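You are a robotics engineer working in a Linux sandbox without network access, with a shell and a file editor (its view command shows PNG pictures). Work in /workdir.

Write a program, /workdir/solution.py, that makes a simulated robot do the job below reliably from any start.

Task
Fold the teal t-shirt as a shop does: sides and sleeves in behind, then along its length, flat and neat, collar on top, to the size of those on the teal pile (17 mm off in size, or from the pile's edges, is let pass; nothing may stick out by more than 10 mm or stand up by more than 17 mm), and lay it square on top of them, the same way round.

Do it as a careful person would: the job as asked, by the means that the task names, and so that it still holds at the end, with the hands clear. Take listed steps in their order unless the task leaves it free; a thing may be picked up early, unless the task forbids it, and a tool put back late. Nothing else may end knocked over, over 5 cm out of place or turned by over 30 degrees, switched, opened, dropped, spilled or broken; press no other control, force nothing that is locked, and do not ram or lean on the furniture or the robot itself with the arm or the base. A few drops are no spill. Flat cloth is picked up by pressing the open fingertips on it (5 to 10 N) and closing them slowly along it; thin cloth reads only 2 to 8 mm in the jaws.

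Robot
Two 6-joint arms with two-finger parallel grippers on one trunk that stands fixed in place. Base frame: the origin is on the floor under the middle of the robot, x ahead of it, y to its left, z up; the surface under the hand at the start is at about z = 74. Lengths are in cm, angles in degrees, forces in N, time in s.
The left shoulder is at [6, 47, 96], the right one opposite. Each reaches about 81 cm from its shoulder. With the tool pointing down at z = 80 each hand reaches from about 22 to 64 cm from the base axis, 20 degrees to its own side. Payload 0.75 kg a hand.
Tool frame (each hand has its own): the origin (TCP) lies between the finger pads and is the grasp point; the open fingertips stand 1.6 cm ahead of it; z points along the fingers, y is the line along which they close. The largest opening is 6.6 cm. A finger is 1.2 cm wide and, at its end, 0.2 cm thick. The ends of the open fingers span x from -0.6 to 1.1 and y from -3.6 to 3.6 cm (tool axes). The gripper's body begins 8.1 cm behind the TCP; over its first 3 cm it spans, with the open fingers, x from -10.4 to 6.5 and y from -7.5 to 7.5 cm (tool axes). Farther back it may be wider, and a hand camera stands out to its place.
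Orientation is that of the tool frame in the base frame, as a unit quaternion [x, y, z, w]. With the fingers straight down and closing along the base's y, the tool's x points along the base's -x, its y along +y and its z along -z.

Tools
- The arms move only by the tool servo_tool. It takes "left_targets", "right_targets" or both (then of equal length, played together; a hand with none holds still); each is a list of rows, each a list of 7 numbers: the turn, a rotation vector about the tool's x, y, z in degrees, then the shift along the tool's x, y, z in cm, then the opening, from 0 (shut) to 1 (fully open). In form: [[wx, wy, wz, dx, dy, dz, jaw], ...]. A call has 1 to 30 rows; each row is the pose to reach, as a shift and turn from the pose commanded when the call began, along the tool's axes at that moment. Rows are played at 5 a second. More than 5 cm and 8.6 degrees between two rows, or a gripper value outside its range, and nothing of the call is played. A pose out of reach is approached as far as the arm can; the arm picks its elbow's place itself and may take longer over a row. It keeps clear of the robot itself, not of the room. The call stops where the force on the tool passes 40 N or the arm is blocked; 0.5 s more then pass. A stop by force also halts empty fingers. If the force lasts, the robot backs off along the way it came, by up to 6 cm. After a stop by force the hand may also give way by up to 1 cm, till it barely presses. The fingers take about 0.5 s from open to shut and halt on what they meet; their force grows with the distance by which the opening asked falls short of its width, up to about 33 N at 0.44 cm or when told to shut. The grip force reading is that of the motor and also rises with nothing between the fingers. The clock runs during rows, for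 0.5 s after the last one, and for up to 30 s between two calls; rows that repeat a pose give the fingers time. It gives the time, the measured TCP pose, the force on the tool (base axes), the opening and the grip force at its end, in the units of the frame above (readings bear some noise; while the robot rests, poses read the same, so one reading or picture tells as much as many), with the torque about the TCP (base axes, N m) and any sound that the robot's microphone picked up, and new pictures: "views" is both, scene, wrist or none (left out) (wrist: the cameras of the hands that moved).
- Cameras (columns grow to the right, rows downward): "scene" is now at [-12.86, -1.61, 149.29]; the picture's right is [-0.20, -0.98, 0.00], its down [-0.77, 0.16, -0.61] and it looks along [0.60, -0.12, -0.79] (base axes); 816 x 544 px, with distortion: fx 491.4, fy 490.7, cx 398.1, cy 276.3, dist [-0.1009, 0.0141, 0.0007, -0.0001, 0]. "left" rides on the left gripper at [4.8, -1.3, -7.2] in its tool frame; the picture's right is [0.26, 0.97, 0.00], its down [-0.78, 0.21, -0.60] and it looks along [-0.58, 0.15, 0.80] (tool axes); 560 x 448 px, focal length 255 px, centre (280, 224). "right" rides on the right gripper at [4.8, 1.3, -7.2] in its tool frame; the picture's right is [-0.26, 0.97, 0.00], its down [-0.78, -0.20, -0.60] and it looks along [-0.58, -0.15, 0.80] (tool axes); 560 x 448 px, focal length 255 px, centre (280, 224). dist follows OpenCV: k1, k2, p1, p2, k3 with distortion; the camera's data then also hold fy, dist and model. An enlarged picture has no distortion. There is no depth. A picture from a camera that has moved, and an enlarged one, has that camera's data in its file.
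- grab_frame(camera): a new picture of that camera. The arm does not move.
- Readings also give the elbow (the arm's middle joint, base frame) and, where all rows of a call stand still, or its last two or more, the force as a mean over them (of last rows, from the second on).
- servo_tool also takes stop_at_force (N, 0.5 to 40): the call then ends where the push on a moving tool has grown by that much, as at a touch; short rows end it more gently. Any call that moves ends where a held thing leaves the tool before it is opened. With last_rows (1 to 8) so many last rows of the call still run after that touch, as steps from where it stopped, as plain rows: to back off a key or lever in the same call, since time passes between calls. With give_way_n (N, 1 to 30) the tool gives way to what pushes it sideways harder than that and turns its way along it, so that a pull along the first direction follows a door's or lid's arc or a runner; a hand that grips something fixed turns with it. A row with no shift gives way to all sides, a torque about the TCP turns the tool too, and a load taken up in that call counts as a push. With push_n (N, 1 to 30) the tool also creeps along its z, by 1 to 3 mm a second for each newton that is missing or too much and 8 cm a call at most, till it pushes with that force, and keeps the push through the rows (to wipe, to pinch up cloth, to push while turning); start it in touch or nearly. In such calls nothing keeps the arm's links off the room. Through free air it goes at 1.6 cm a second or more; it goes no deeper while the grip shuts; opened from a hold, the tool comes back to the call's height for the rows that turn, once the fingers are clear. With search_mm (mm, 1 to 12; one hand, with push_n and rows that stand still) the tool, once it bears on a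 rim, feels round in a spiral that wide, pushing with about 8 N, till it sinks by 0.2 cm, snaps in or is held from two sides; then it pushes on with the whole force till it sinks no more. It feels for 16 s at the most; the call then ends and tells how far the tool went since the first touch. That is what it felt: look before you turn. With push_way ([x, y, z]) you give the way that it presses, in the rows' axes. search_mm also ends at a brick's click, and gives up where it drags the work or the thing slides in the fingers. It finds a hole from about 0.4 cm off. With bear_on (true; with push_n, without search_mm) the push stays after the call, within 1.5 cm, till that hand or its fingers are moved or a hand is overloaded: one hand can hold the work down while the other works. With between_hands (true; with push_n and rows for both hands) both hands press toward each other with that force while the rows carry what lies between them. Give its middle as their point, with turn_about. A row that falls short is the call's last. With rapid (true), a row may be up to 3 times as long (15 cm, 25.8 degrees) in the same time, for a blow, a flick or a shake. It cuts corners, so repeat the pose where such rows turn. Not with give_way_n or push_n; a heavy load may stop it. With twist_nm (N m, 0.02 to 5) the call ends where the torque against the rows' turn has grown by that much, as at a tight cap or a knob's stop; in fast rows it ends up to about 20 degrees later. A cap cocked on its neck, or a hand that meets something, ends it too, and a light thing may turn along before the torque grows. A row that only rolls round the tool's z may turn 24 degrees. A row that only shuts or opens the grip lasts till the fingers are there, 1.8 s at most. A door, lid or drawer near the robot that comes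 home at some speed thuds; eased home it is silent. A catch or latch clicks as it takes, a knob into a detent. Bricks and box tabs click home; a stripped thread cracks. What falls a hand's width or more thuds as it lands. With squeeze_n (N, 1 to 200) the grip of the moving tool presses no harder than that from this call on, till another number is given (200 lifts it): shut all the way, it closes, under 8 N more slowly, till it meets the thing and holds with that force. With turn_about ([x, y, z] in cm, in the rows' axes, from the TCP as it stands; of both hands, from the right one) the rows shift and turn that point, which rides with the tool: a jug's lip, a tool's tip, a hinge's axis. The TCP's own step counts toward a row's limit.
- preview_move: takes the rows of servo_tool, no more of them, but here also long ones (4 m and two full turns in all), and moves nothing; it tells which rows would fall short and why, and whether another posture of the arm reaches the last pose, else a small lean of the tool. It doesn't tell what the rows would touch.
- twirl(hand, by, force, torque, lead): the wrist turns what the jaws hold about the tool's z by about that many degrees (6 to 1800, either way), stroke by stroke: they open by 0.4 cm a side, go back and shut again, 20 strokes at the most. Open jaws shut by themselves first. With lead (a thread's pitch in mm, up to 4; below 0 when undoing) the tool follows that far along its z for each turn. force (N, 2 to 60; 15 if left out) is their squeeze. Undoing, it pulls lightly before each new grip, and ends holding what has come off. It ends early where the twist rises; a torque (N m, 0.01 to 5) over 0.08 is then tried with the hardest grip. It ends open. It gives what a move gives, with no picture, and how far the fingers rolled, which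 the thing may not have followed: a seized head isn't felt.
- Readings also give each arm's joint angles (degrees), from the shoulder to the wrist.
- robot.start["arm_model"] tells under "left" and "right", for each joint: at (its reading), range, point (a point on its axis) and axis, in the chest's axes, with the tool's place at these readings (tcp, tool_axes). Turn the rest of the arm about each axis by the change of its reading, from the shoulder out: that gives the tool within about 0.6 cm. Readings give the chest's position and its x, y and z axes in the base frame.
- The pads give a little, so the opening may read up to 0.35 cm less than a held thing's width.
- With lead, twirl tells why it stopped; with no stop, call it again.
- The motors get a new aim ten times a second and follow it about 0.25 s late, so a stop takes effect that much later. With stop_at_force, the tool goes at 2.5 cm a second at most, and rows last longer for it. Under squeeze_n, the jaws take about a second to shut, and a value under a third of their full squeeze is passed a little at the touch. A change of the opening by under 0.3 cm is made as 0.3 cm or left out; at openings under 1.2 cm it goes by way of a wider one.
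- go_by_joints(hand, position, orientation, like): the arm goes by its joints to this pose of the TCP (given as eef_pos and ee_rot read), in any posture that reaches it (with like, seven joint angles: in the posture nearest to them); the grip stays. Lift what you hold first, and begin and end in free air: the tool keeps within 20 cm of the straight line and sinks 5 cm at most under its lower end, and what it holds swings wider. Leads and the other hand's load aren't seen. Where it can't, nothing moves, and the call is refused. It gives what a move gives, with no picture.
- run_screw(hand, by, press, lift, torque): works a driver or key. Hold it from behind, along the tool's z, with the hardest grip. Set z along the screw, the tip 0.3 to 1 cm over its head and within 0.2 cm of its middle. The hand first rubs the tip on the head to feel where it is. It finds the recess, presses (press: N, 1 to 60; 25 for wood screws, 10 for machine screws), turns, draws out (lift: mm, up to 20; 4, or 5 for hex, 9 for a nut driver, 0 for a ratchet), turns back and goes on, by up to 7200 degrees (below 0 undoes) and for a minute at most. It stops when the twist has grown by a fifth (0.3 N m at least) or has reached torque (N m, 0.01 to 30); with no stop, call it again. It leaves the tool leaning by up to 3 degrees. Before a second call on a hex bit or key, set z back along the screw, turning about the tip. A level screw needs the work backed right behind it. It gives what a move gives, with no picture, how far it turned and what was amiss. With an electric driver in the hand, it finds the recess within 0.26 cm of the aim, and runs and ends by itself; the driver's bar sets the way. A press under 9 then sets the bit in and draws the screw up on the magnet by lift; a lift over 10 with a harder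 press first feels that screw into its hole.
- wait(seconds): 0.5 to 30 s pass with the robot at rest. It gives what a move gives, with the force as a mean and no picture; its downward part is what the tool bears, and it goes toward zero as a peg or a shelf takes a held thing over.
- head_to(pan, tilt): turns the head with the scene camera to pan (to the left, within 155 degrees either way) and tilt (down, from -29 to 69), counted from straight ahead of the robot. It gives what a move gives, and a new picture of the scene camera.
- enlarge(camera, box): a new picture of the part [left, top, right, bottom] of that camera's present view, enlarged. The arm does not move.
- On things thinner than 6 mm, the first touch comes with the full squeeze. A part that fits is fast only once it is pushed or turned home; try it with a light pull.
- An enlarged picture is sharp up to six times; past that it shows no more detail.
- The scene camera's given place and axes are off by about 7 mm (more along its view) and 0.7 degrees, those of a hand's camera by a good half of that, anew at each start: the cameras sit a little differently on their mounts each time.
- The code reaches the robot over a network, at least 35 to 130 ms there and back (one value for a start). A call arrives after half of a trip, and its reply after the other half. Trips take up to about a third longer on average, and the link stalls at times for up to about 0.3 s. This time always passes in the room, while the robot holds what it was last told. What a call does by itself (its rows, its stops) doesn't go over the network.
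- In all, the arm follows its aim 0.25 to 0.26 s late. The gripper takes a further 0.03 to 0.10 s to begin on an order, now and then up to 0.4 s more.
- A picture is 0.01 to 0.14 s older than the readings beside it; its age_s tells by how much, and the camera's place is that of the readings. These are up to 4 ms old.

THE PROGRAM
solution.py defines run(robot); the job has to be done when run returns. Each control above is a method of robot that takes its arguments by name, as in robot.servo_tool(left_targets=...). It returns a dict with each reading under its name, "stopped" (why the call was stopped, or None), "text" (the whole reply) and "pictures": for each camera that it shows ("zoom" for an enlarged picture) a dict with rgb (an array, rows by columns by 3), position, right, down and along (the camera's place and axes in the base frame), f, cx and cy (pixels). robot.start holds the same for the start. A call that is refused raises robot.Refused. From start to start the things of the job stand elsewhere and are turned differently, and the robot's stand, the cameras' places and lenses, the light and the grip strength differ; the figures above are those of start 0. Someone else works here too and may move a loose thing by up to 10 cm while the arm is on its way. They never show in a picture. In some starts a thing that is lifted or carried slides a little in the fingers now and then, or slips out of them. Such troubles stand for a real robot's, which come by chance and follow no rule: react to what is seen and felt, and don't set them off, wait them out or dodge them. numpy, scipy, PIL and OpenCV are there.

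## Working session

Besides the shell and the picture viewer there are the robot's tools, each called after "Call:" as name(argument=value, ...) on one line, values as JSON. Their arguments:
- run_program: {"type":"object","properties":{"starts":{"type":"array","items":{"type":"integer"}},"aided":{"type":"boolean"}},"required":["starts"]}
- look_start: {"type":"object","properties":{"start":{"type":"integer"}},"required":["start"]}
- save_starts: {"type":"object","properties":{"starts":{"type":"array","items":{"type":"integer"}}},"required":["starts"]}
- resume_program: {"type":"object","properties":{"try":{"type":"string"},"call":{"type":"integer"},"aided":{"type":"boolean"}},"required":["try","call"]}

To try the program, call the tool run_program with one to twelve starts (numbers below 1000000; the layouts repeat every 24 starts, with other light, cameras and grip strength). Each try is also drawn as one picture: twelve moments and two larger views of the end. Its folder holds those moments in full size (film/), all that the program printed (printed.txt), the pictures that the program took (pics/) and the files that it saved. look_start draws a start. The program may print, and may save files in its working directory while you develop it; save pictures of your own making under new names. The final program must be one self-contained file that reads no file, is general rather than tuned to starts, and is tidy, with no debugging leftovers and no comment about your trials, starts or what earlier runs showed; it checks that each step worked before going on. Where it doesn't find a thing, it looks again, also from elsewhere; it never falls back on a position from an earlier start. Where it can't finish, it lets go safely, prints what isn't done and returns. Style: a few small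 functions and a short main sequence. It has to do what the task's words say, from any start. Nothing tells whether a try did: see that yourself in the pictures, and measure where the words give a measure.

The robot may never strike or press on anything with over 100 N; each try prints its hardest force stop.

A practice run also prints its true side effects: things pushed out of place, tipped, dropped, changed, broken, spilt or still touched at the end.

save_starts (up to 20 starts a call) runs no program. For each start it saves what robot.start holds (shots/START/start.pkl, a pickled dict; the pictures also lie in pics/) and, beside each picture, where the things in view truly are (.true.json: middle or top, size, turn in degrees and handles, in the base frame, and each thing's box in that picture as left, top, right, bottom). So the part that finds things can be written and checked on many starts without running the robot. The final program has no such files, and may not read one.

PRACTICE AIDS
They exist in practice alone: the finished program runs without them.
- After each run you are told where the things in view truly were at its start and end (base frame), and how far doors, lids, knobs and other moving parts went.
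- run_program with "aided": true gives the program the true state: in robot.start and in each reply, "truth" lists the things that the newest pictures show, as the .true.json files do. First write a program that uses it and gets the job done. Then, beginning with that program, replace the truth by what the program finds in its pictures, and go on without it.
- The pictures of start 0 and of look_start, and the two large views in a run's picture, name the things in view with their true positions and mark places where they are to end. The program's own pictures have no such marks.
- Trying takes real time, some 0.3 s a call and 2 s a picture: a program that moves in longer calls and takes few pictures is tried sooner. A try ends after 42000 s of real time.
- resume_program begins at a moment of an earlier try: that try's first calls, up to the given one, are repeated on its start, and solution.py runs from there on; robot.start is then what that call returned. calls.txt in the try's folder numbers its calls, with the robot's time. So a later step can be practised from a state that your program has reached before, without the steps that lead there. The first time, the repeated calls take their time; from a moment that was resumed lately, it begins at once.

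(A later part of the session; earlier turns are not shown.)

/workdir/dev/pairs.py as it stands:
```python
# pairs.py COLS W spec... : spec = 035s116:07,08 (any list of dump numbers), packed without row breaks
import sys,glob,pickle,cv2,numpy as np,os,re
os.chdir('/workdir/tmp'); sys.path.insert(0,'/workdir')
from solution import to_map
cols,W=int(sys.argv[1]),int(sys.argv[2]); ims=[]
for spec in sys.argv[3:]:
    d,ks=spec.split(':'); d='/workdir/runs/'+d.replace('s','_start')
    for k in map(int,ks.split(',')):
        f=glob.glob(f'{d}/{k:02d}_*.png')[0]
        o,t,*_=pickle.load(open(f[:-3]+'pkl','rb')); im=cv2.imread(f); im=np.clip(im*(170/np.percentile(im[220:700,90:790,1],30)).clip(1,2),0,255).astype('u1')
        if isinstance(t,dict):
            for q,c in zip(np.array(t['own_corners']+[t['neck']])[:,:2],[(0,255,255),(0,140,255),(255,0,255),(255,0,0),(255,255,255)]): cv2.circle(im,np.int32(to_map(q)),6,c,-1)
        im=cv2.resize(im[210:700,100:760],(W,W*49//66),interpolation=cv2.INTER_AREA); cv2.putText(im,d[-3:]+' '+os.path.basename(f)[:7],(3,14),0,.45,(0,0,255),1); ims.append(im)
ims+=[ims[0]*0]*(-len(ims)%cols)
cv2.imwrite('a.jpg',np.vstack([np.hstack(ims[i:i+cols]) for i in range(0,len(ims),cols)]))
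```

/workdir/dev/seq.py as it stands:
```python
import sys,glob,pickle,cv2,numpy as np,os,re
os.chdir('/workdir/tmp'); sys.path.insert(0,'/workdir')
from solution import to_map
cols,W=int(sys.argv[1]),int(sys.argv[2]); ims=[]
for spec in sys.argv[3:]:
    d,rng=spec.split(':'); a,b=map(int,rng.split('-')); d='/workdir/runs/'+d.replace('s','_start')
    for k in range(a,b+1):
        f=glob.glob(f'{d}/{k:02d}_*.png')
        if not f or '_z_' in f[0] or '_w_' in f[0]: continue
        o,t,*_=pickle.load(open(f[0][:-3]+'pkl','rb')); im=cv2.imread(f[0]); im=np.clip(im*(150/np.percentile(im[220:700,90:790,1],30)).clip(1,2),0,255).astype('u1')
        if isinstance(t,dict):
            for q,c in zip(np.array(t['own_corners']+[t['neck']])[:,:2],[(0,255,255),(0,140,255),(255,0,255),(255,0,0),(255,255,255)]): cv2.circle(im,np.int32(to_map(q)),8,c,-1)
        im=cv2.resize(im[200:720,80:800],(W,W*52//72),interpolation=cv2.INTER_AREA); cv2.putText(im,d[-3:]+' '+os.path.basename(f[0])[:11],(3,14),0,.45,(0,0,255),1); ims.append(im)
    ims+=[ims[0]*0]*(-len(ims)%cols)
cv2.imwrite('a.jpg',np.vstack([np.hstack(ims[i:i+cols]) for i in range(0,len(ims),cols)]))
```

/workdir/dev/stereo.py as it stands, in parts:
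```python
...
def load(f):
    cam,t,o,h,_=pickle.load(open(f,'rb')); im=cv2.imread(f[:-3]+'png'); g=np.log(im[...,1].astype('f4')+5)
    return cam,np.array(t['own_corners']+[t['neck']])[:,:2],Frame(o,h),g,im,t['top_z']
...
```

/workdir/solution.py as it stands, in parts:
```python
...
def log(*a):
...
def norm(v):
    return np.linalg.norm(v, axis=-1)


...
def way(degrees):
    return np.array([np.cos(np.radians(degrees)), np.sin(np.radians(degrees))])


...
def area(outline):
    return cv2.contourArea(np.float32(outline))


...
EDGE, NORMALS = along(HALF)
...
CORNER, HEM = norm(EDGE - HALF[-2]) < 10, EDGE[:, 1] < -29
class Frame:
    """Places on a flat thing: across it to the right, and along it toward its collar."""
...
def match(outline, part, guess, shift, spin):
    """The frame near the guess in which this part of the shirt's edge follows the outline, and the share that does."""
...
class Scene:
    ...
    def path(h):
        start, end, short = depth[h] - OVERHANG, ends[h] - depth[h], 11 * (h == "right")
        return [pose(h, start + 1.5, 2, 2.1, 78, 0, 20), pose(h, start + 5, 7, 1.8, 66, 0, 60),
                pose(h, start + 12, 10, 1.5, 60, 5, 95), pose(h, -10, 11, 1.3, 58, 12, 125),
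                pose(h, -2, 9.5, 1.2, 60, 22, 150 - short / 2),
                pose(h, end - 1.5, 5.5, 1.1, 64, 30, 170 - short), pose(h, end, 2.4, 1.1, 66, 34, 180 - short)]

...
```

View /workdir/tmp/a.jpg

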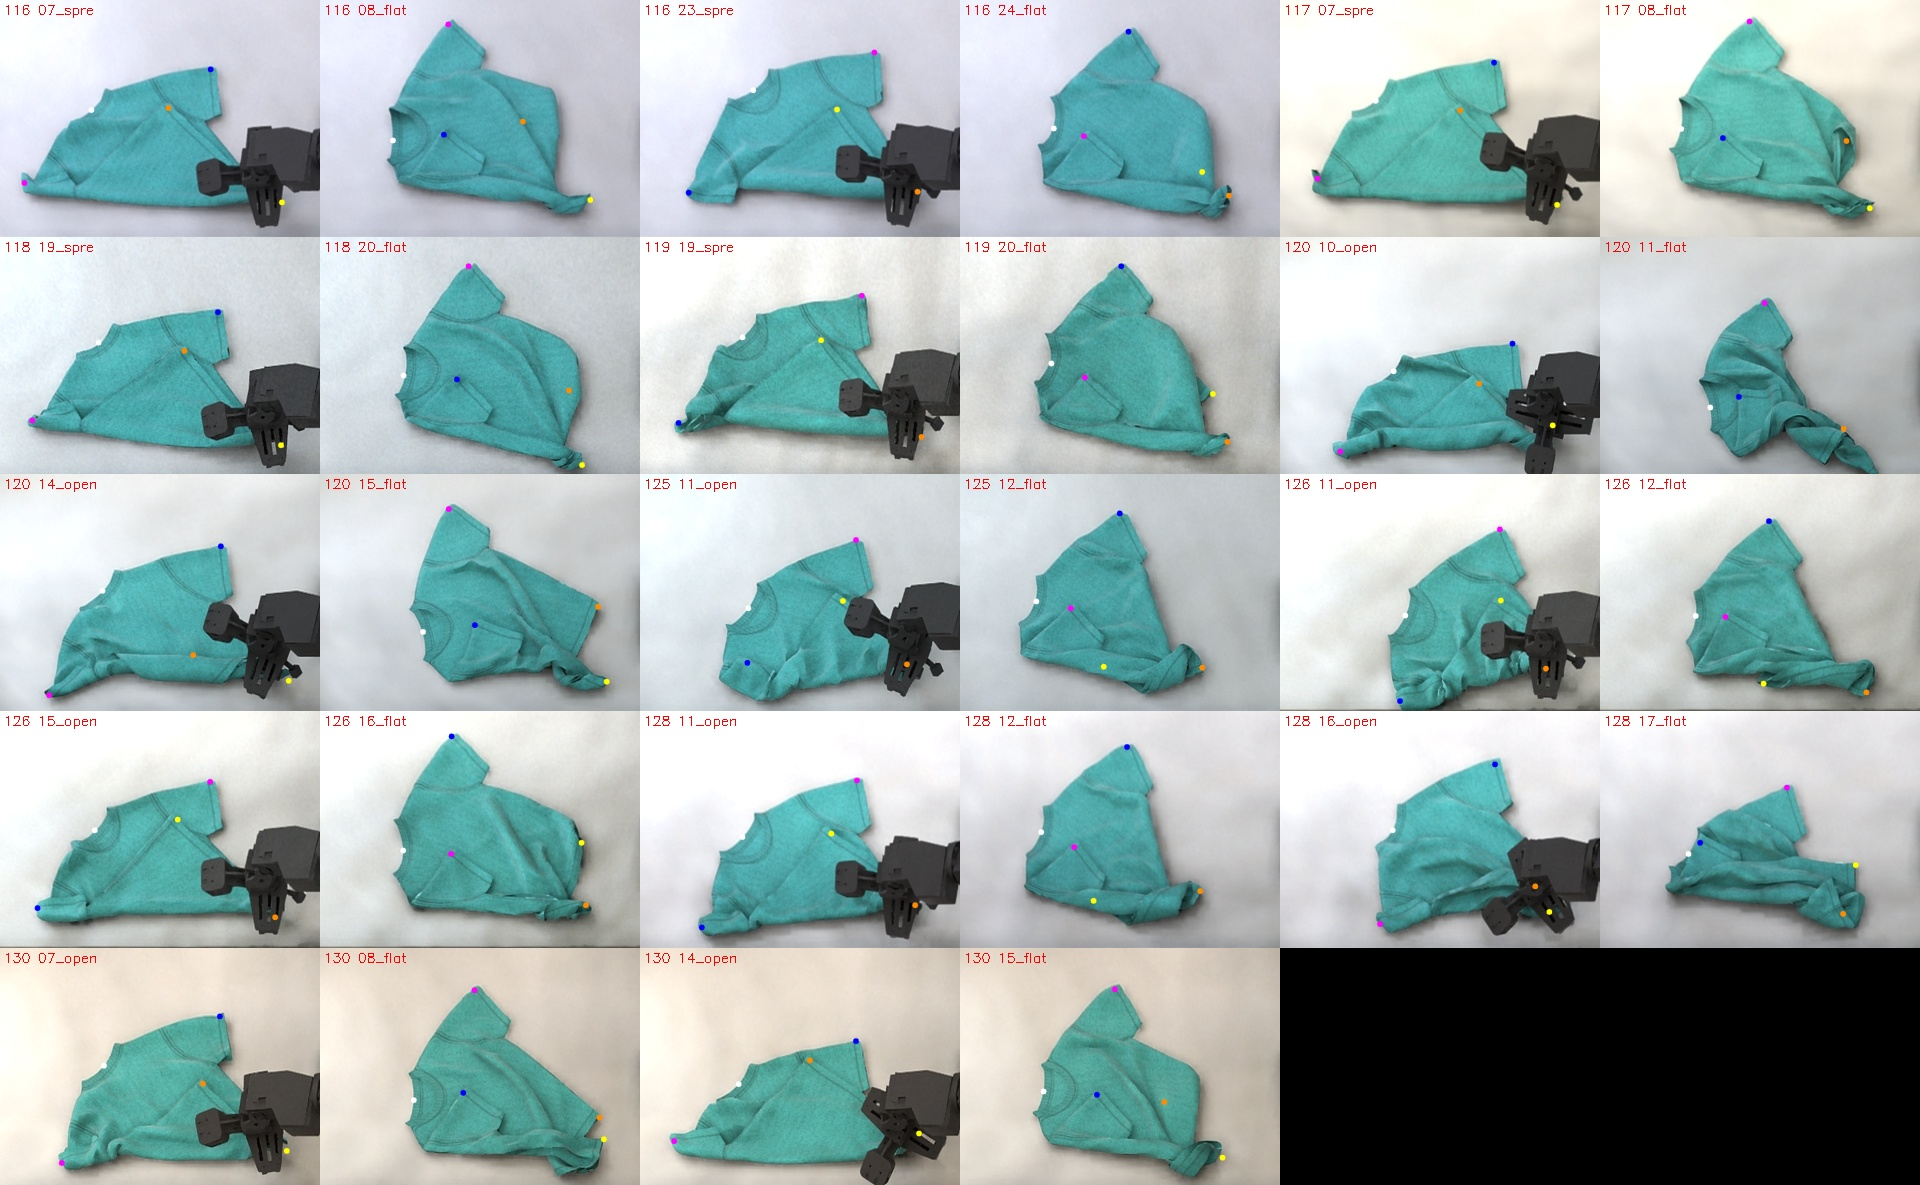

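```bash
cd /workdir; python3 dev/pairs.py 6 320 034s100:7,8 034s102:7,8 034s103:7,8 034s104:7,8 034s97:7,8,12,13,17,18 034s98:11,12 035s108:25,26 035s109:7,8,31,32 035s113:10,11 035s114:7,8 035s115:7,8 036s122:14,15
```

```text
(no output)
```

View /workdir/tmp/a.jpg

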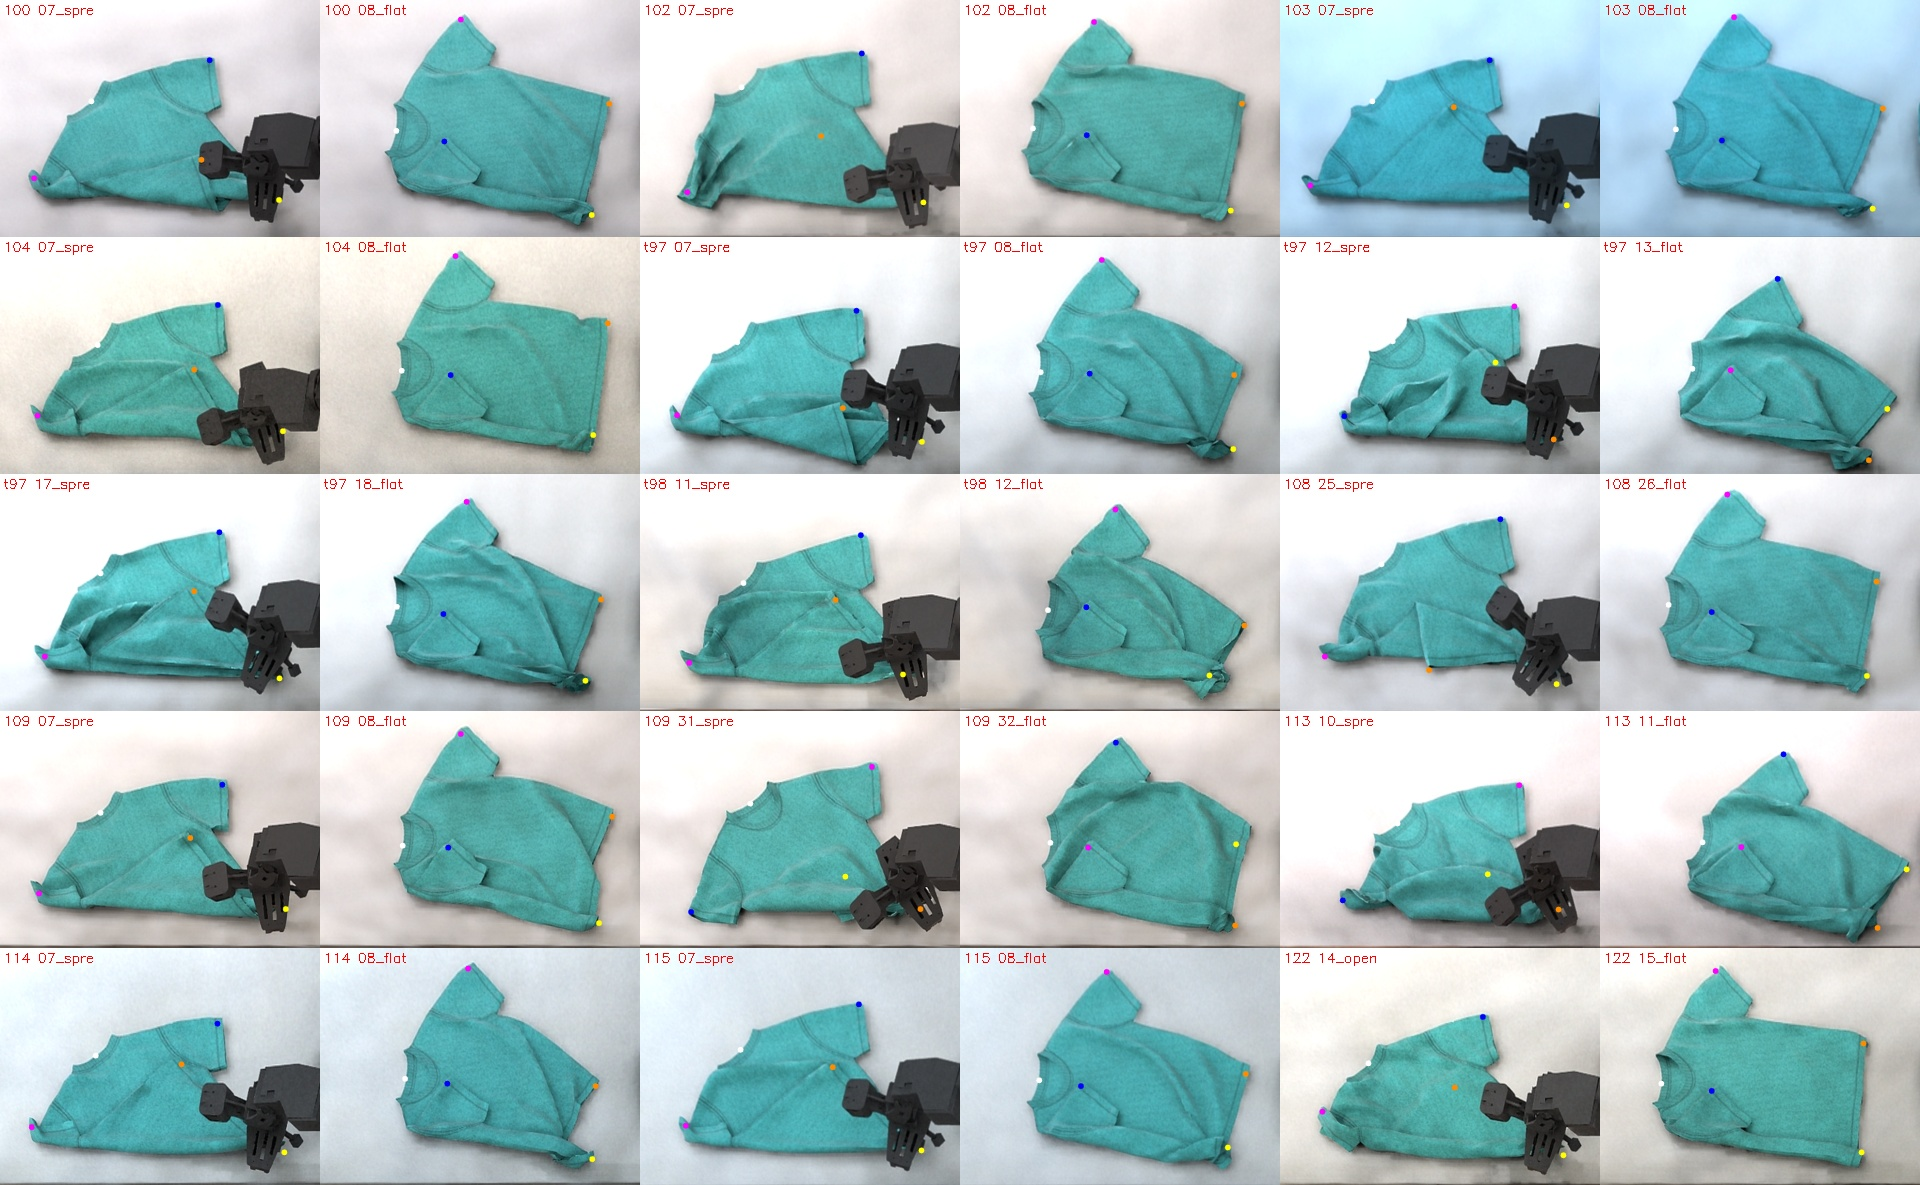

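```bash
cd /workdir; python3 dev/pairs.py 6 320 034s106:8,9,17,18,19 034s97:8,9,13,14 035s109:32,33,34 035s113:11,12,13 034s99:17,18 035s114:8,9 036s127:8,9 036s123:12 036s124:12 036s129:12; grep -a "\] flat" runs/034_start106/log.txt runs/034_start97/log.txt runs/035_start109/log.txt runs/035_start113/log.txt runs/034_start99/log.txt runs/035_start114/log.txt runs/036_start127/log.txt | sed 's/runs.//;s/.log.txt:[^ ]* flat//'
```

```text
034_start106 [44.73 41.11] [75.63 62.59 78.66  0.98  0.97  0.97] [-8.    4.01] face 0.016 umin -11.2 True False
034_start106 [43.5  40.26] [85.94 72.58 85.34  0.98  0.97  1.  ] [-4.46 -0.36] face 0.010 umin -13.9 True False
034_start106 [43.97 39.14] [79.29 98.56 76.11  0.98  0.5   1.  ] [-13.47  10.47] face 0.015 umin -13.0 False False
034_start106 [44.19 41.99] [83.57 68.11 79.95  0.98  1.    0.97] [-6.33  0.28] face 0.007 umin -14.8 True False
034_start106 [44.66 41.94] [85.26 77.97 83.51  0.86  1.    1.  ] [-3.84 -0.12] face 0.055 umin -14.5 True False
034_start106 [41.16 42.82] [84.96 89.41 98.12  1.    1.    0.97] [2.32 1.81] face 0.007 umin -9.3 True False
034_start97 [43.71 40.61] [83.09 62.56 78.04  0.98  0.95  1.  ] [-10.08  -0.05] face 0.043 umin -14.0 True False
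034_start97 [41.21 42.19] [83.82 97.04 82.69  1.    1.    1.  ] [3.75 2.48] face 0.018 umin -8.5 True False
034_start97 [43.37 38.43] [71.17 51.56 62.68  0.95  1.    1.  ] [-6.9   0.28] face 0.023 umin -9.9 True False
034_start97 [43.9  41.95] [87.77 91.35 74.25  0.86  1.    0.97] [-2.15  1.91] face 0.022 umin -17.2 True False
034_start97 [44.09 41.31] [81.01 70.28 71.41  0.98  1.    0.97] [-7.32  0.81] face 0.042 umin -12.1 True False
034_start97 [40.93 42.87] [88.37 93.68 87.2   0.98  1.    1.  ] [0.66 0.01] face 0.011 umin -9.8 True True
035_start109 [44.06 39.74] [83.01 69.29 80.01  1.    1.    1.  ] [-4.29  0.28] face 0.074 umin -13.9 True False
035_start109 [41.6  39.26] [88.59 88.06 85.93  0.98  1.    1.  ] [-0.16 -0.21] face 0.011 umin -9.7 True True
035_start109 [43.63 38.42] [81.88 66.65 74.11  1.    0.9   1.  ] [-5.93  1.12] face 0.010 umin -13.1 True False
035_start109 [44.81 40.87] [82.3  78.05 68.25  0.98  0.72  0.95] [-1.1   6.72] face 0.017 umin -13.2 True False
035_start109 [43.16 36.31] [ 74.39 102.11  67.02   0.9    0.9    1.  ] [4.91 8.23] face 0.006 umin -9.8 False False
035_start113 [44.24 36.25] [69.64 58.95 65.49  0.98  1.    0.97] [-5.26  0.9 ] face 0.008 umin -10.9 True False
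035_start113 [44.64 40.57] [83.61 86.34 81.59  0.86  1.    1.  ] [-0.64  1.15] face 0.067 umin -14.1 True False
035_start113 [41.89 39.43] [85.   88.42 81.2   0.98  1.    1.  ] [0.49 1.06] face 0.008 umin -8.6 True True
034_start99 [42.05 41.26] [87.9  84.39 89.66  0.98  1.    0.97] [-1.87  0.41] face 0.048 umin -15.4 True False
034_start99 [40.85 42.62] [87.69 89.82 82.87  0.88  1.    1.  ] [-0.    0.43] face 0.010 umin -9.0 True False
035_start114 [44.8  39.23] [82.19 55.28 77.81  0.98  1.    0.97] [-11.51   2.64] face 0.077 umin -14.4 True False
035_start114 [42.03 38.88] [85.22 87.48 90.24  0.98  1.    0.65] [1.65 0.33] face 0.013 umin -8.4 True False
036_start127 [44.69 43.47] [86.73 84.69 72.92  0.86  1.    1.  ] [-2.96  1.07] face 0.077 umin -18.6 True False
036_start127 [41.83 38.91] [84.32 90.24 91.67  0.98  0.97  0.7 ] [2.45 1.48] face 0.017 umin -8.7 True False
```

View /workdir/tmp/a.jpg

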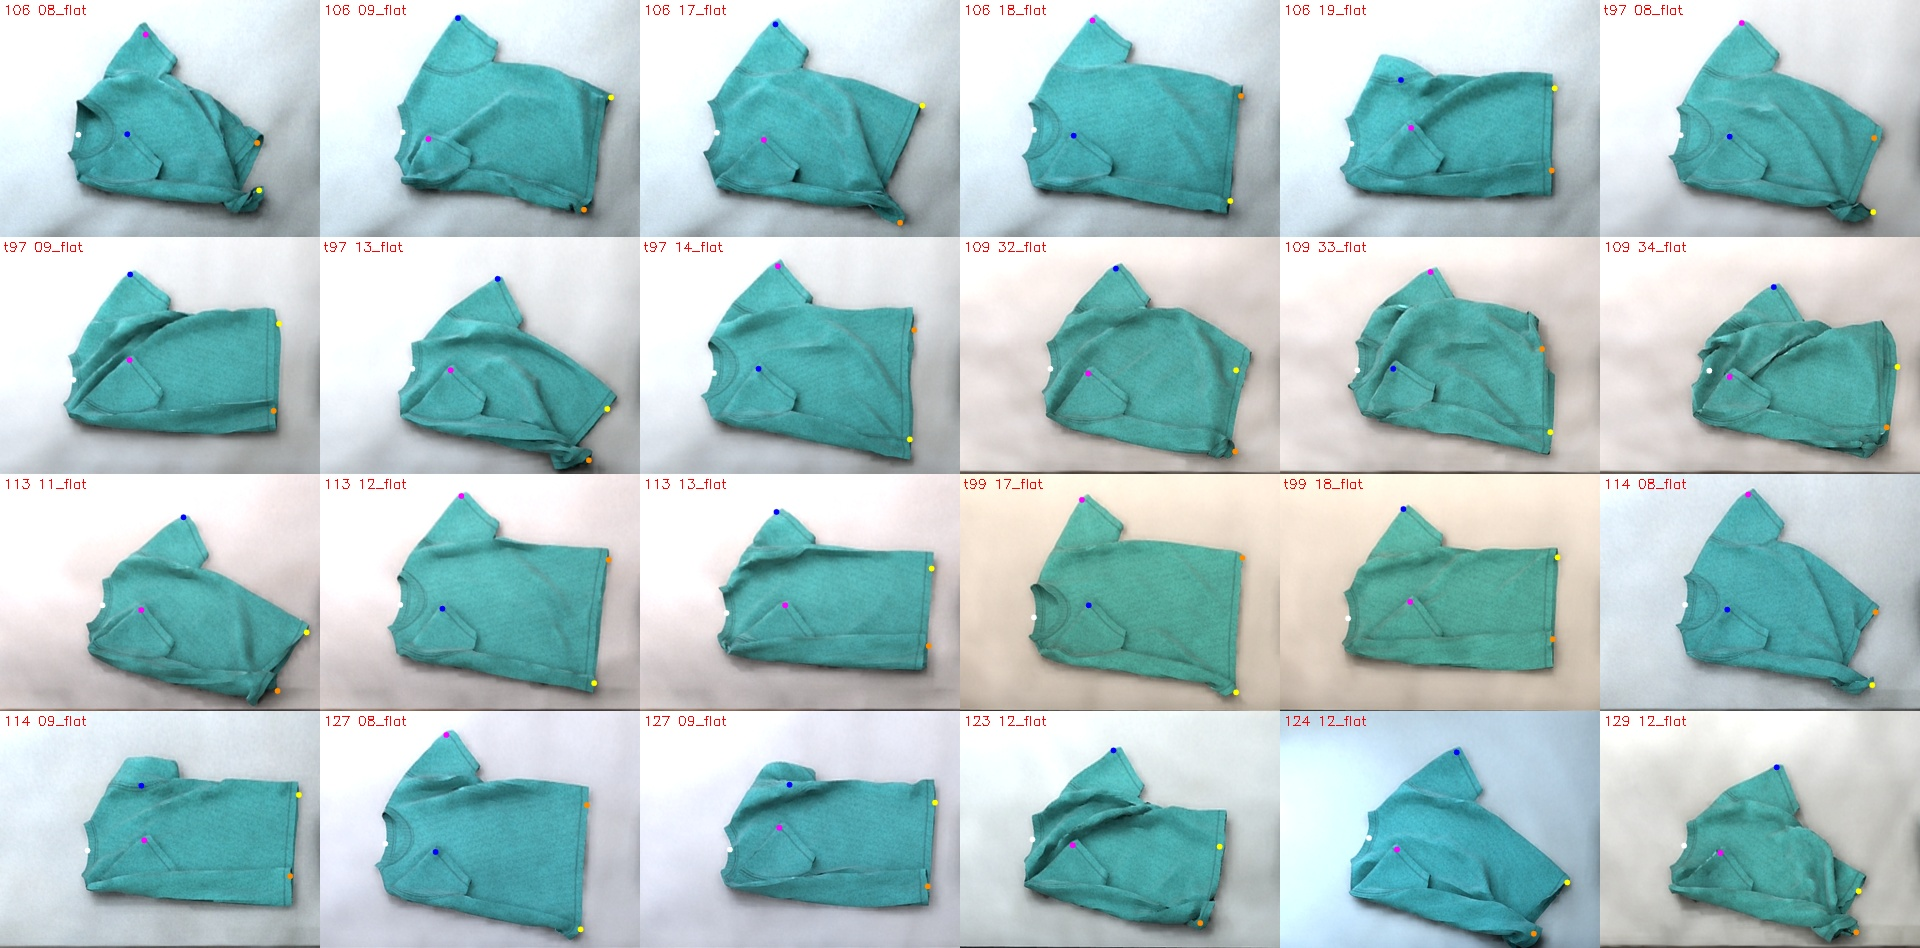

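```bash
cd /workdir; python3 dev/seq.py 9 215 035s108:5-25 035s118:5-19 035s119:5-19 036s121:4-18
```

```text
(no output)
```

View /workdir/tmp/a.jpg

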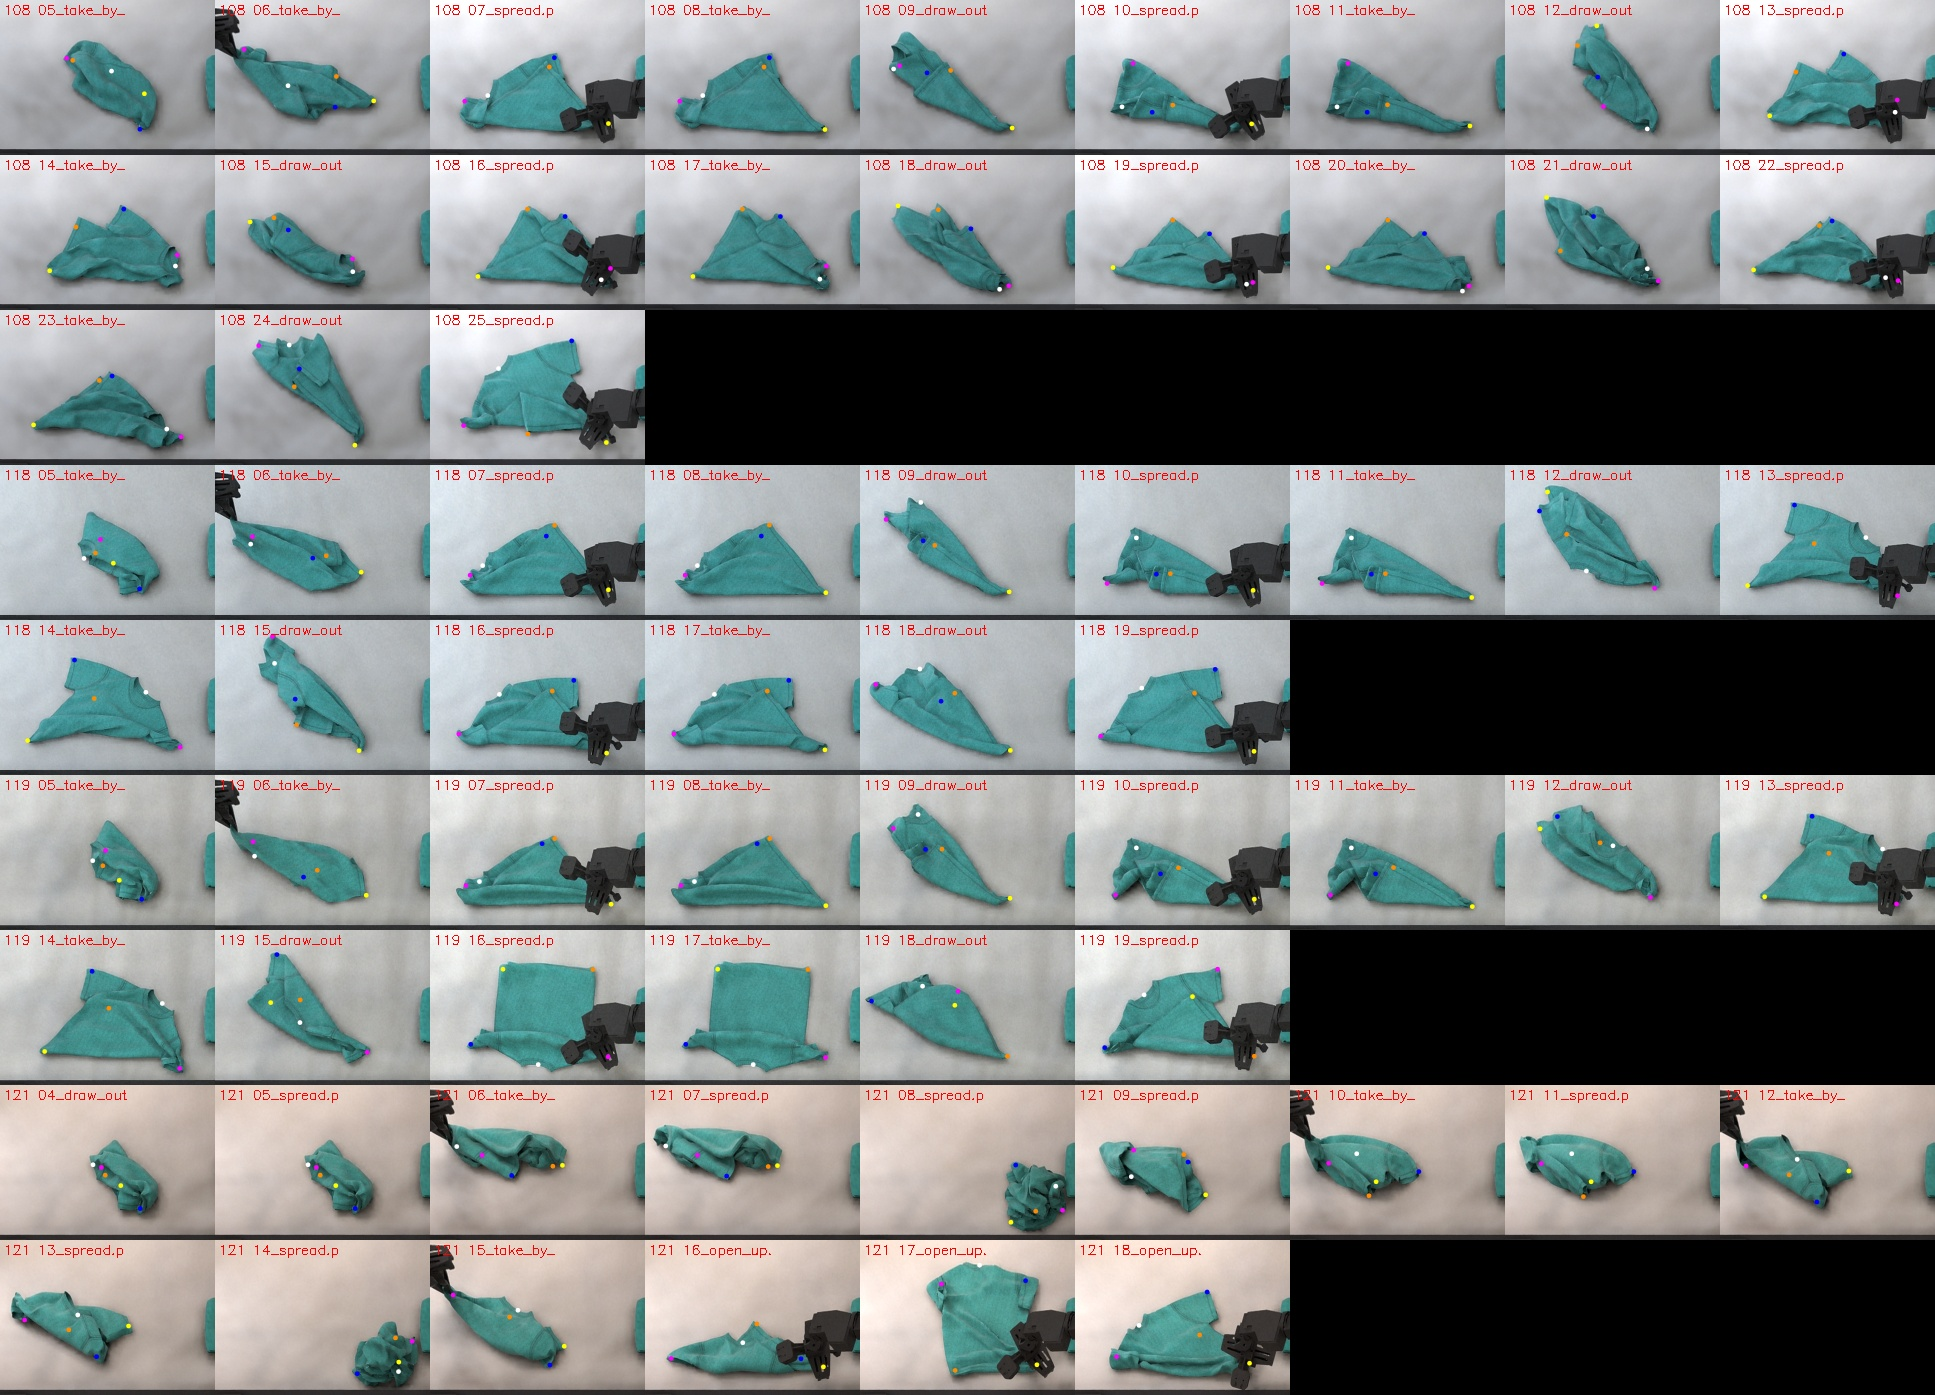

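```bash
cd /workdir; ls runs/035_start110 runs/035_start110/pics | head -70 | tr '\n' ' '; echo; sed -n '1,6p;40,46p' runs/035_start110/calls.txt | cut -c1-260; wc runs/035_start110/calls.txt; cat runs/035_start110/printed.txt; ls runs/*.* 2>/dev/null | tail -3
cat > dev/cigars.py <<'E'
import sys,glob,pickle,cv2,numpy as np,os,re
os.chdir('/workdir/tmp'); sys.path.insert(0,'/workdir')
from solution import *
rows=[]
for d in sorted(sum((glob.glob(f'/workdir/runs/{r}_*') for r in sys.argv[1:]),[])):
    L=open(d+'/log.txt',errors='ignore').read().split('\n')
    for i,l in enumerate(L):
        m=re.search(r'look (\d\d_\w+)',l)
        if not m: continue
        prev=[k for k in L[:i] if k.startswith('  t=')]
        if not prev or not re.search(r'\| l \[52\. +50\. ',prev[-1]): continue
        o,t,*_=pickle.load(open(f'{d}/{m.group(1)}.pkl','rb')); C=np.array(t['own_corners']+[t['neck']])[:,:2]
        r=norm(o-[52,50]); tail=o[r.argmax()]; h=norm(C-[52,50]); g=norm(C-tail)
        nx=[k for k in L[i:] if '] diag' in k or 'TROUBLE' in k]; v=re.findall(r'-?\d+\.?\d*',nx[0].split(']',1)[1]) if nx else []
        ok='D' if len(v)>3 and float(v[3])>.86 and float(v[2])>30 else 'x'
        rows.append((r.max(),f"{d[-3:]}:{m.group(1)[:2]} {ok} {'YOMBN'[h.argmin()]}{h.min():.0f} {'YOMBN'[g.argmin()]}{g.min():.0f} a{area(o):.0f}"))
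print(' | '.join(f'{a:.1f} {b}' for a,b in sorted(rows)))
E
python3 dev/cigars.py 031 034 035 036
python3 - <<'E'
import re,glob,numpy as np,collections
c=collections.Counter()
for f in glob.glob('/workdir/runs/03[456]_*/log.txt'):
    for l in open(f,errors='ignore'):
        for o,g in re.findall(r' o(-?\d+\.\d+) g(\d+)',l):
            if float(o)<.3 and int(g)>5: c[float(o)]+=1
print(sorted(c.items()))
E
```

```text
runs/035_start110: 01_cal.pkl 02_start.pkl 02_start.png 03_make_room.pkl 03_make_room.png 04_draw_out.pkl 04_draw_out.png 05_take_by_tails.pkl 05_take_by_tails.png 06_take_by_tails.pkl 06_take_by_tails.png 07_spread.pkl 07_spread.png 08_flat_shirt.pkl 08_flat_shirt.png 09_flat_shirt.pkl 09_flat_shirt.png 10_z_held.pkl 10_z_held.png 11_w_left.pkl 11_w_left.png 12_fold_sides.pkl 12_fold_sides.png 13_z_strip.pkl 13_z_strip.png 14_line_up.pkl 14_line_up.png 15_z_station.pkl 15_z_station.png 16_draw_hem_onto_pile.pkl 16_draw_hem_onto_pile.png 17_fold_collar_over.pkl 17_fold_collar_over.png 18_z_drawn.pkl 18_z_drawn.png 19_z_laid.pkl 19_z_laid.png 20_check_result.pkl 20_check_result.png 21_z_laid.pkl 21_z_laid.png 22_w_top.pkl 22_w_top.png 23_z_laid.pkl 23_z_laid.png 24_z_laid.pkl 24_z_laid.png 25_z_laid.pkl 25_z_laid.png 26_w_top.pkl 26_w_top.png calls.txt film film.png log.txt pics printed.txt solution.py  runs/035_start110/pics: 000_left.json 000_left.png 000_right.json 000_right.png 000_scene.json 000_scene.png 002_scene.json 002_scene.png 004_zoom.json 
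1 2.0 s servo_tool
2 3.3 s head_to
3 6.1 s servo_tool
4 6.2 s enlarge
5 9.2 s servo_tool
6 9.3 s enlarge
40 63.7 s servo_tool
41 65.1 s servo_tool
42 66.5 s servo_tool
43 67.9 s servo_tool
44 69.3 s servo_tool
45 70.7 s servo_tool
46 72.1 s servo_tool
 221  884 4766 runs/035_start110/calls.txt
The shirt lies folded on the pile.
35.8 t96:13 x B2 M7 a428 | 36.4 121:10 x M8 B1 a498 | 37.6 121:06 x N1 Y5 a432 | 37.8 121:12 x M7 Y2 a446 | 38.6 t99:20 x B2 O5 a463 | 39.1 121:22 x N2 Y3 a482 | 40.3 101:21 x O7 B1 a664 | 40.3 121:15 x M2 Y1 a465 | 41.3 113:28 x O10 M4 a609 | 41.4 122:06 x M2 B9 a511 | 41.9 128:14 x N2 O3 a576 | 42.3 t97:11 D B2 O3 a504 | 42.5 125:14 x N1 O5 a607 | 42.6 112:24 x Y1 M3 a583 | 43.1 101:18 x B4 M1 a664 | 43.8 t96:15 x B1 M1 a469 | 43.9 t96:10 x M2 Y2 a457 | 44.2 t92:06 x M2 Y0 a520 | 44.2 118:06 x M6 Y0 a591 | 44.9 130:17 x M2 B1 a535 | 44.9 109:24 x O2 B0 a601 | 45.0 113:06 x M2 B1 a403 | 45.2 102:06 D M1 Y1 a438 | 45.5 101:23 x Y2 N3 a597 | 45.5 130:06 D M2 Y1 a468 | 45.5 t92:09 D B2 O1 a507 | 45.7 t98:10 D M1 Y5 a666 | 45.7 t95:10 x M6 Y1 a484 | 45.8 t95:06 x M3 Y1 a582 | 45.9 t94:06 D M2 Y3 a527 | 46.0 120:13 D M2 Y1 a479 | 46.0 128:19 x B7 O2 a628 | 46.1 106:11 x B2 O1 a565 | 46.5 128:06 D M2 Y1 a454 | 46.5 122:13 D M3 Y0 a525 | 46.5 t99:15 D M1 Y0 a593 | 46.7 t89:06 D M1 Y1 a438 | 46.7 t84:06 D M1 Y0 a594 | 46.7 t99:09 x M2 B1 a600 | 46.7 115:06 D M2 Y2 a507 | 46.8 119:06 x M5 Y0 a540 | 47.0 t96:18 x O2 B1 a715 | 47.1 126:06 D M2 Y0 a552 | 47.1 129:06 D M1 Y1 a555 | 47.2 t98:06 x M1 Y1 a505 | 47.2 t96:06 x M6 Y1 a545 | 47.3 101:15 x Y3 M1 a558 | 47.4 t87:06 D M1 Y1 a546 | 47.4 108:06 x M4 Y0 a584 | 47.5 t97:16 D M1 Y3 a626 | 47.6 127:06 D M2 Y2 a586 | 47.7 t96:21 x M2 Y1 a571 | 47.7 109:06 D M1 Y0 a594 | 47.7 t91:06 D M2 Y1 a520 | 47.9 101:06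 x M1 B1 a572 | 47.9 101:09 x O2 B1 a565 | 47.9 t90:06 D M2 Y1 a677 | 48.0 101:12 x M2 B1 a636 | 48.1 t88:06 D M2 Y0 a566 | 48.1 124:06 D M2 Y1 a619 | 48.1 120:06 x M6 Y0 a450 | 48.2 111:06 D M2 Y0 a598 | 48.2 106:15 D B2 O1 a640 | 48.3 131:06 D M1 Y0 a558 | 48.3 105:06 D M2 Y1 a609 | 48.4 112:06 D M2 Y1 a552 | 48.4 106:06 D M1 Y1 a518 | 48.4 110:06 D M2 Y1 a532 | 48.5 104:06 D M2 Y0 a525 | 48.5 t97:06 D M2 Y0 a613 | 48.6 125:06 D M2 Y1 a624 | 48.7 t99:12 x O1 B0 a578 | 48.8 t85:06 D M1 Y0 a557 | 48.9 100:06 D M2 Y0 a549 | 48.9 126:14 D B2 O1 a587 | 49.1 107:06 D M1 Y0 a740 | 49.1 117:06 D M1 Y1 a642 | 49.7 114:06 D M1 Y0 a585 | 49.9 130:10 D M2 Y0 a494 | 50.0 t99:06 x O1 B1 a735 | 50.1 123:06 D M1 Y0 a576 | 50.1 t86:06 D M1 Y0 a599 | 50.4 120:17 D M2 Y0 a536 | 50.4 t87:10 D M2 Y0 a615 | 50.5 103:06 D M1 Y0 a644 | 50.5 116:06 D M1 Y0 a583 | 50.6 t93:06 D M1 Y0 a575
[(0.0, 104), (0.05, 1), (0.06, 2), (0.08, 4), (0.1, 2), (0.11, 5), (0.12, 4), (0.13, 2), (0.14, 4), (0.15, 4), (0.16, 8), (0.17, 13), (0.18, 24), (0.19, 51), (0.2, 53), (0.21, 43), (0.22, 86), (0.23, 86), (0.24, 41), (0.25, 22), (0.26, 68), (0.27, 61), (0.28, 60), (0.29, 65)]
```

```bash
cd /workdir; grep -a -B4 "slipped" runs/036_start121/log.txt runs/036_start126/log.txt | sed 's/runs.036_start//;s/.log.txt//' | sed -E 's/ e\[[^]]*\]| T\[[^]]*\]//g' | cut -c1-200 | head -40; for s in 123 125 127 129 131 122 124; do echo $s $(grep -a "span\|taut\|\] flat\|\] diag" runs/036_start$s/log.txt | awk '{ if($2=="span") printf "gap%.0f/", $4; else if($2=="taut") printf "%s ", $3; else printf "%s%s | ", $2, ($2=="flat"? $(NF-1):"")}'); done
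```

```text
121-  t=112.4 | l [55.2 52.2 -0.5] lean0 F[0 0 9] o4.61 g1
121-  t=113.5 | l [55.2 52.2 -0.5] lean0 F[0 0 8] o0.08 g33
121-  t=114.5 | l [55.4 51.9  2.8] lean0 F[ 0  0 -3] o0.08 g34
121-  t=119.4 | l [33. -3. 54.] lean57 F[-4  8 -9] o0.06 g33
121:[1939|119] TROUBLE the cloth slipped out, or an arm was stopped
--
121-  t=132.8 | l [39.6 -7.9  3.1] lean18 F[ 0  0 -2] o0.10 g20
121-  t=135.9 | l [33. -3. 54.] lean57 F[ 0  1 -5] o0.10 g20
121-  t=139.3 | l [33. -3. 54.] lean57 F[-3  7 -7] o0.11 g20
121-  t=143.5 | l [52.  50.   2.5] lean0 F[-7  0  1] o0.06 g18
121:[2392|144] TROUBLE the cloth slipped out, or an arm was stopped
--
121-  t=198.4 | l [51.4 52.  -0.5] lean0 F[ 0 -1 10] o4.61 g1
121-  t=199.3 | l [51.4 52.  -0.5] lean0 F[-4  5 13] o0.08 g34
121-  t=200.3 | l [51.7 51.6  2.8] lean0 F[-2  0 -2] o0.08 g33
121-  t=204.9 | l [33. -3. 54.] lean57 F[-4  6 -8] o0.05 g33
121:[3936|205] TROUBLE the cloth slipped out, or an arm was stopped
--
121-[9121|400]   stretch 40.2 0.67
121-  t=400.4 | l [62.  40.9 44. ] lean37 F[ 2 -4  1] o0.42 g5
121-[9131|400]   stretch 41.9 1.21
121-  t=402.0 | l [62.  42.6 44. ] lean37 F[-8  0 -7] o0.34 g3 stopped in row 1 (right hand): the held thing left the tool; the commanded pose is now the measured one
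121:[9151|402] TROUBLE the cloth slipped out, or an arm was stopped
--
126-[8216|364]   stretch 40.2 0.89
126-  t=365.1 | l [62.  40.9 44. ] lean37 F[ 0 -5 -1] o0.55 g4
126-[8245|365]   stretch 41.9 1.3
126-  t=366.6 | l [62.  42.6 44. ] lean37 F[-2  1 -3] o0.00 g19 stopped in row 1 (left hand): the held thing left the tool; the commanded pose is now the measured one
126:[8288|367] TROUBLE the cloth slipped out, or an arm was stopped
123 gap48/51.5 diag | gap35/38.9 flatTrue | gap36/39.3 flatTrue | gap40/50.6 diag | gap32/39.0 flatTrue | gap36/46.1 diag | gap32/39.4 diag | gap32/44.5 diag |
125 gap46/51.5 diag | gap35/38.7 flatTrue | gap37/39.3 flatTrue | gap40/51.3 diag | gap32/38.3 flatFalse | gap40/43.7 diag | gap30/38.0 diag | gap34/43.5 diag |
127 gap45/51.5 diag | gap35/39 flatTrue | gap37/39.3 flatTrue | gap39/47.4 diag | gap35/42.7 diag | gap36/44.4 diag | gap30/41.8 diag | gap25/34.9 diag |
129 gap45/51.5 diag | gap34/39 flatTrue | gap36/39.3 flatTrue | gap39/49.0 diag | gap30/38.6 flatTrue |
131 gap46/51.5 diag | gap36/39 flatTrue | gap37/39.3 flatTrue | gap41/51.1 diag | gap29/37.5 diag | gap33/50.9 diag | gap27/41.5 diag | gap33/47.9 diag |
122 gap39/45.8 diag | gap32/41.4 diag | gap34/46.9 diag | gap26/40.1 diag | gap30/44.9 diag | gap44/51.5 diag | gap35/39 flatTrue | gap45/51.5 diag | gap32/38.9 flatTrue |
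124 gap46/51.5 diag | gap35/39 flatTrue | gap37/39.3 flatTrue | gap43/51.5 diag | gap33/39 flatTrue |
```

```bash
cd /workdir; cat > dev/btest.py <<'E'
import sys,glob,pickle,cv2,numpy as np,os,re
os.chdir('/workdir/tmp'); sys.path.insert(0,'/workdir')
from solution import *
MIR=(EDGE[:,1]>-9)&(EDGE[:,0]<8)&(EDGE[:,0]>-14)|(EDGE[:,1]>-19.4)&(EDGE[:,0]<-16.5)&(NORMALS[:,0]<0)
rows=[]
for d in sorted(sum((glob.glob(f'/workdir/runs/{r}_*') for r in sys.argv[1:]),[])):
    L=[l for l in open(d+'/log.txt',errors='ignore') if '] look' in l or '] diag' in l]
    for i,l in enumerate(L[:-1]):
        if '] diag' not in l or '] look' not in L[i+1]: continue
        n=L[i+1].split()[2]
        if 'flat' in n or 'open_up' in n: continue
        o,t,*_=pickle.load(open(f'{d}/{n}.pkl','rb')); C=np.array(t['own_corners']+[t['neck']])[:,:2]
        if o[:,1].max()<35: continue
        le,ri=o[(o@way(120)).argmax()],o[(o@way(-110)).argmax()]
        y,b=match(o,MIR,Frame((48,13),-41),11,15); _,a=match(o,HEM,Frame((15.5,23),180),10,12)
        rows.append((b,f"{d[-3:]}:{n[:2]} {'YOMBN'[norm(C-le).argmin()]}{'YOMBN'[norm(C-ri).argmin()]} h{y.heading:.0f} A{a:.2f} {area(o):.0f}"))
print(' | '.join(f'{a:.2f} {b}' for a,b in sorted(rows)))
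E
python3 dev/btest.py 031 034 035 036
```

```text
0.23 t92:08 MY h-50 A0.23 769 | 0.26 108:08 MY h-55 A0.27 741 | 0.27 118:24 BO h-23 A0.53 758 | 0.33 119:08 MY h-54 A0.59 696 | 0.35 119:30 MB h-55 A0.18 682 | 0.35 t89:08 NY h-24 A0.62 1244 | 0.37 118:17 MY h-24 A0.60 752 | 0.37 122:12 MB h-27 A0.25 284 | 0.38 108:20 YM h-40 A0.21 650 | 0.39 114:13 MY h-24 A0.44 550 | 0.39 117:15 BO h-59 A0.25 762 | 0.40 117:12 BO h-20 A0.13 589 | 0.43 t91:08 NY h-21 A0.38 1219 | 0.43 t92:11 NY h-33 A0.37 1047 | 0.44 118:08 MY h-55 A0.34 735 | 0.44 t96:12 MY h-45 A0.20 688 | 0.46 114:16 MY h-58 A0.50 803 | 0.48 118:27 BO h-16 A0.47 616 | 0.48 t84:08 NY h-23 A0.39 1169 | 0.48 t88:08 NY h-28 A0.45 1065 | 0.49 117:18 OB h-51 A0.16 617 | 0.49 t94:08 NY h-31 A0.42 1116 | 0.50 t85:08 NY h-32 A0.47 1104 | 0.50 t86:08 NY h-32 A0.63 1089 | 0.50 t87:08 NY h-41 A0.52 882 | 0.50 t93:08 NY h-41 A0.48 1072 | 0.50 t95:08 NY h-53 A0.13 517 | 0.51 108:23 YM h-55 A0.57 586 | 0.51 112:32 MY h-23 A0.57 704 | 0.51 119:27 BO h-22 A0.56 881 | 0.51 t90:08 NY h-37 A0.52 1050 | 0.52 108:14 YN h-49 A0.25 743 | 0.52 109:29 NO h-32 A0.57 775 | 0.52 116:15 BO h-29 A0.40 827 | 0.52 116:21 NO h-43 A0.62 724 | 0.55 113:33 YN h-14 A0.63 604 | 0.56 114:19 YM h-29 A0.44 401 | 0.56 119:24 BO h-22 A0.56 784 | 0.57 112:26 YM h-61 A0.16 536 | 0.57 t87:12 NY h-34 A0.52 1026 | 0.63 101:20 BM h-23 A0.88 1055 | 0.63 130:19 BO h-51 A0.29 505 | 0.66 113:08 MB h-22 A0.83 1152 | 0.68 108:17 YN h-51 A0.25 715 | 0.71 113:30 ON h-1 A0.50 605 | 0.73 118:30 MB h-30 A0.82 1113 | 0.73 t99:11 MB h-27 A0.93 1044 | 0.74 108:11 NY h-56 A0.33 481 | 0.74 t96:17 BM h-22 A0.88 1053 | 0.76 118:11 MY h-51 A0.75 546 | 0.76 119:11 MY h-46 A0.75 583 | 0.77 101:08 MB h-27 A0.98 1063 | 0.77 101:14 MB h-24 A0.98 1104 | 0.80 112:29 YM h-44 A0.25 565 | 0.82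 119:17 BM h-27 A0.93 1129 | 0.87 101:17 YM h-31 A0.49 884 | 0.96 101:11 OB h-43 A0.57 927 | 0.96 118:14 YM h-46 A0.56 795 | 0.96 t99:14 OB h-39 A0.57 906 | 0.98 109:26 OB h-43 A0.60 963 | 0.98 116:18 OB h-42 A0.60 979 | 0.99 t96:20 OB h-36 A0.62 808 | 0.99 t99:08 OB h-44 A0.59 958 | 1.00 119:14 YM h-46 A0.43 913
```

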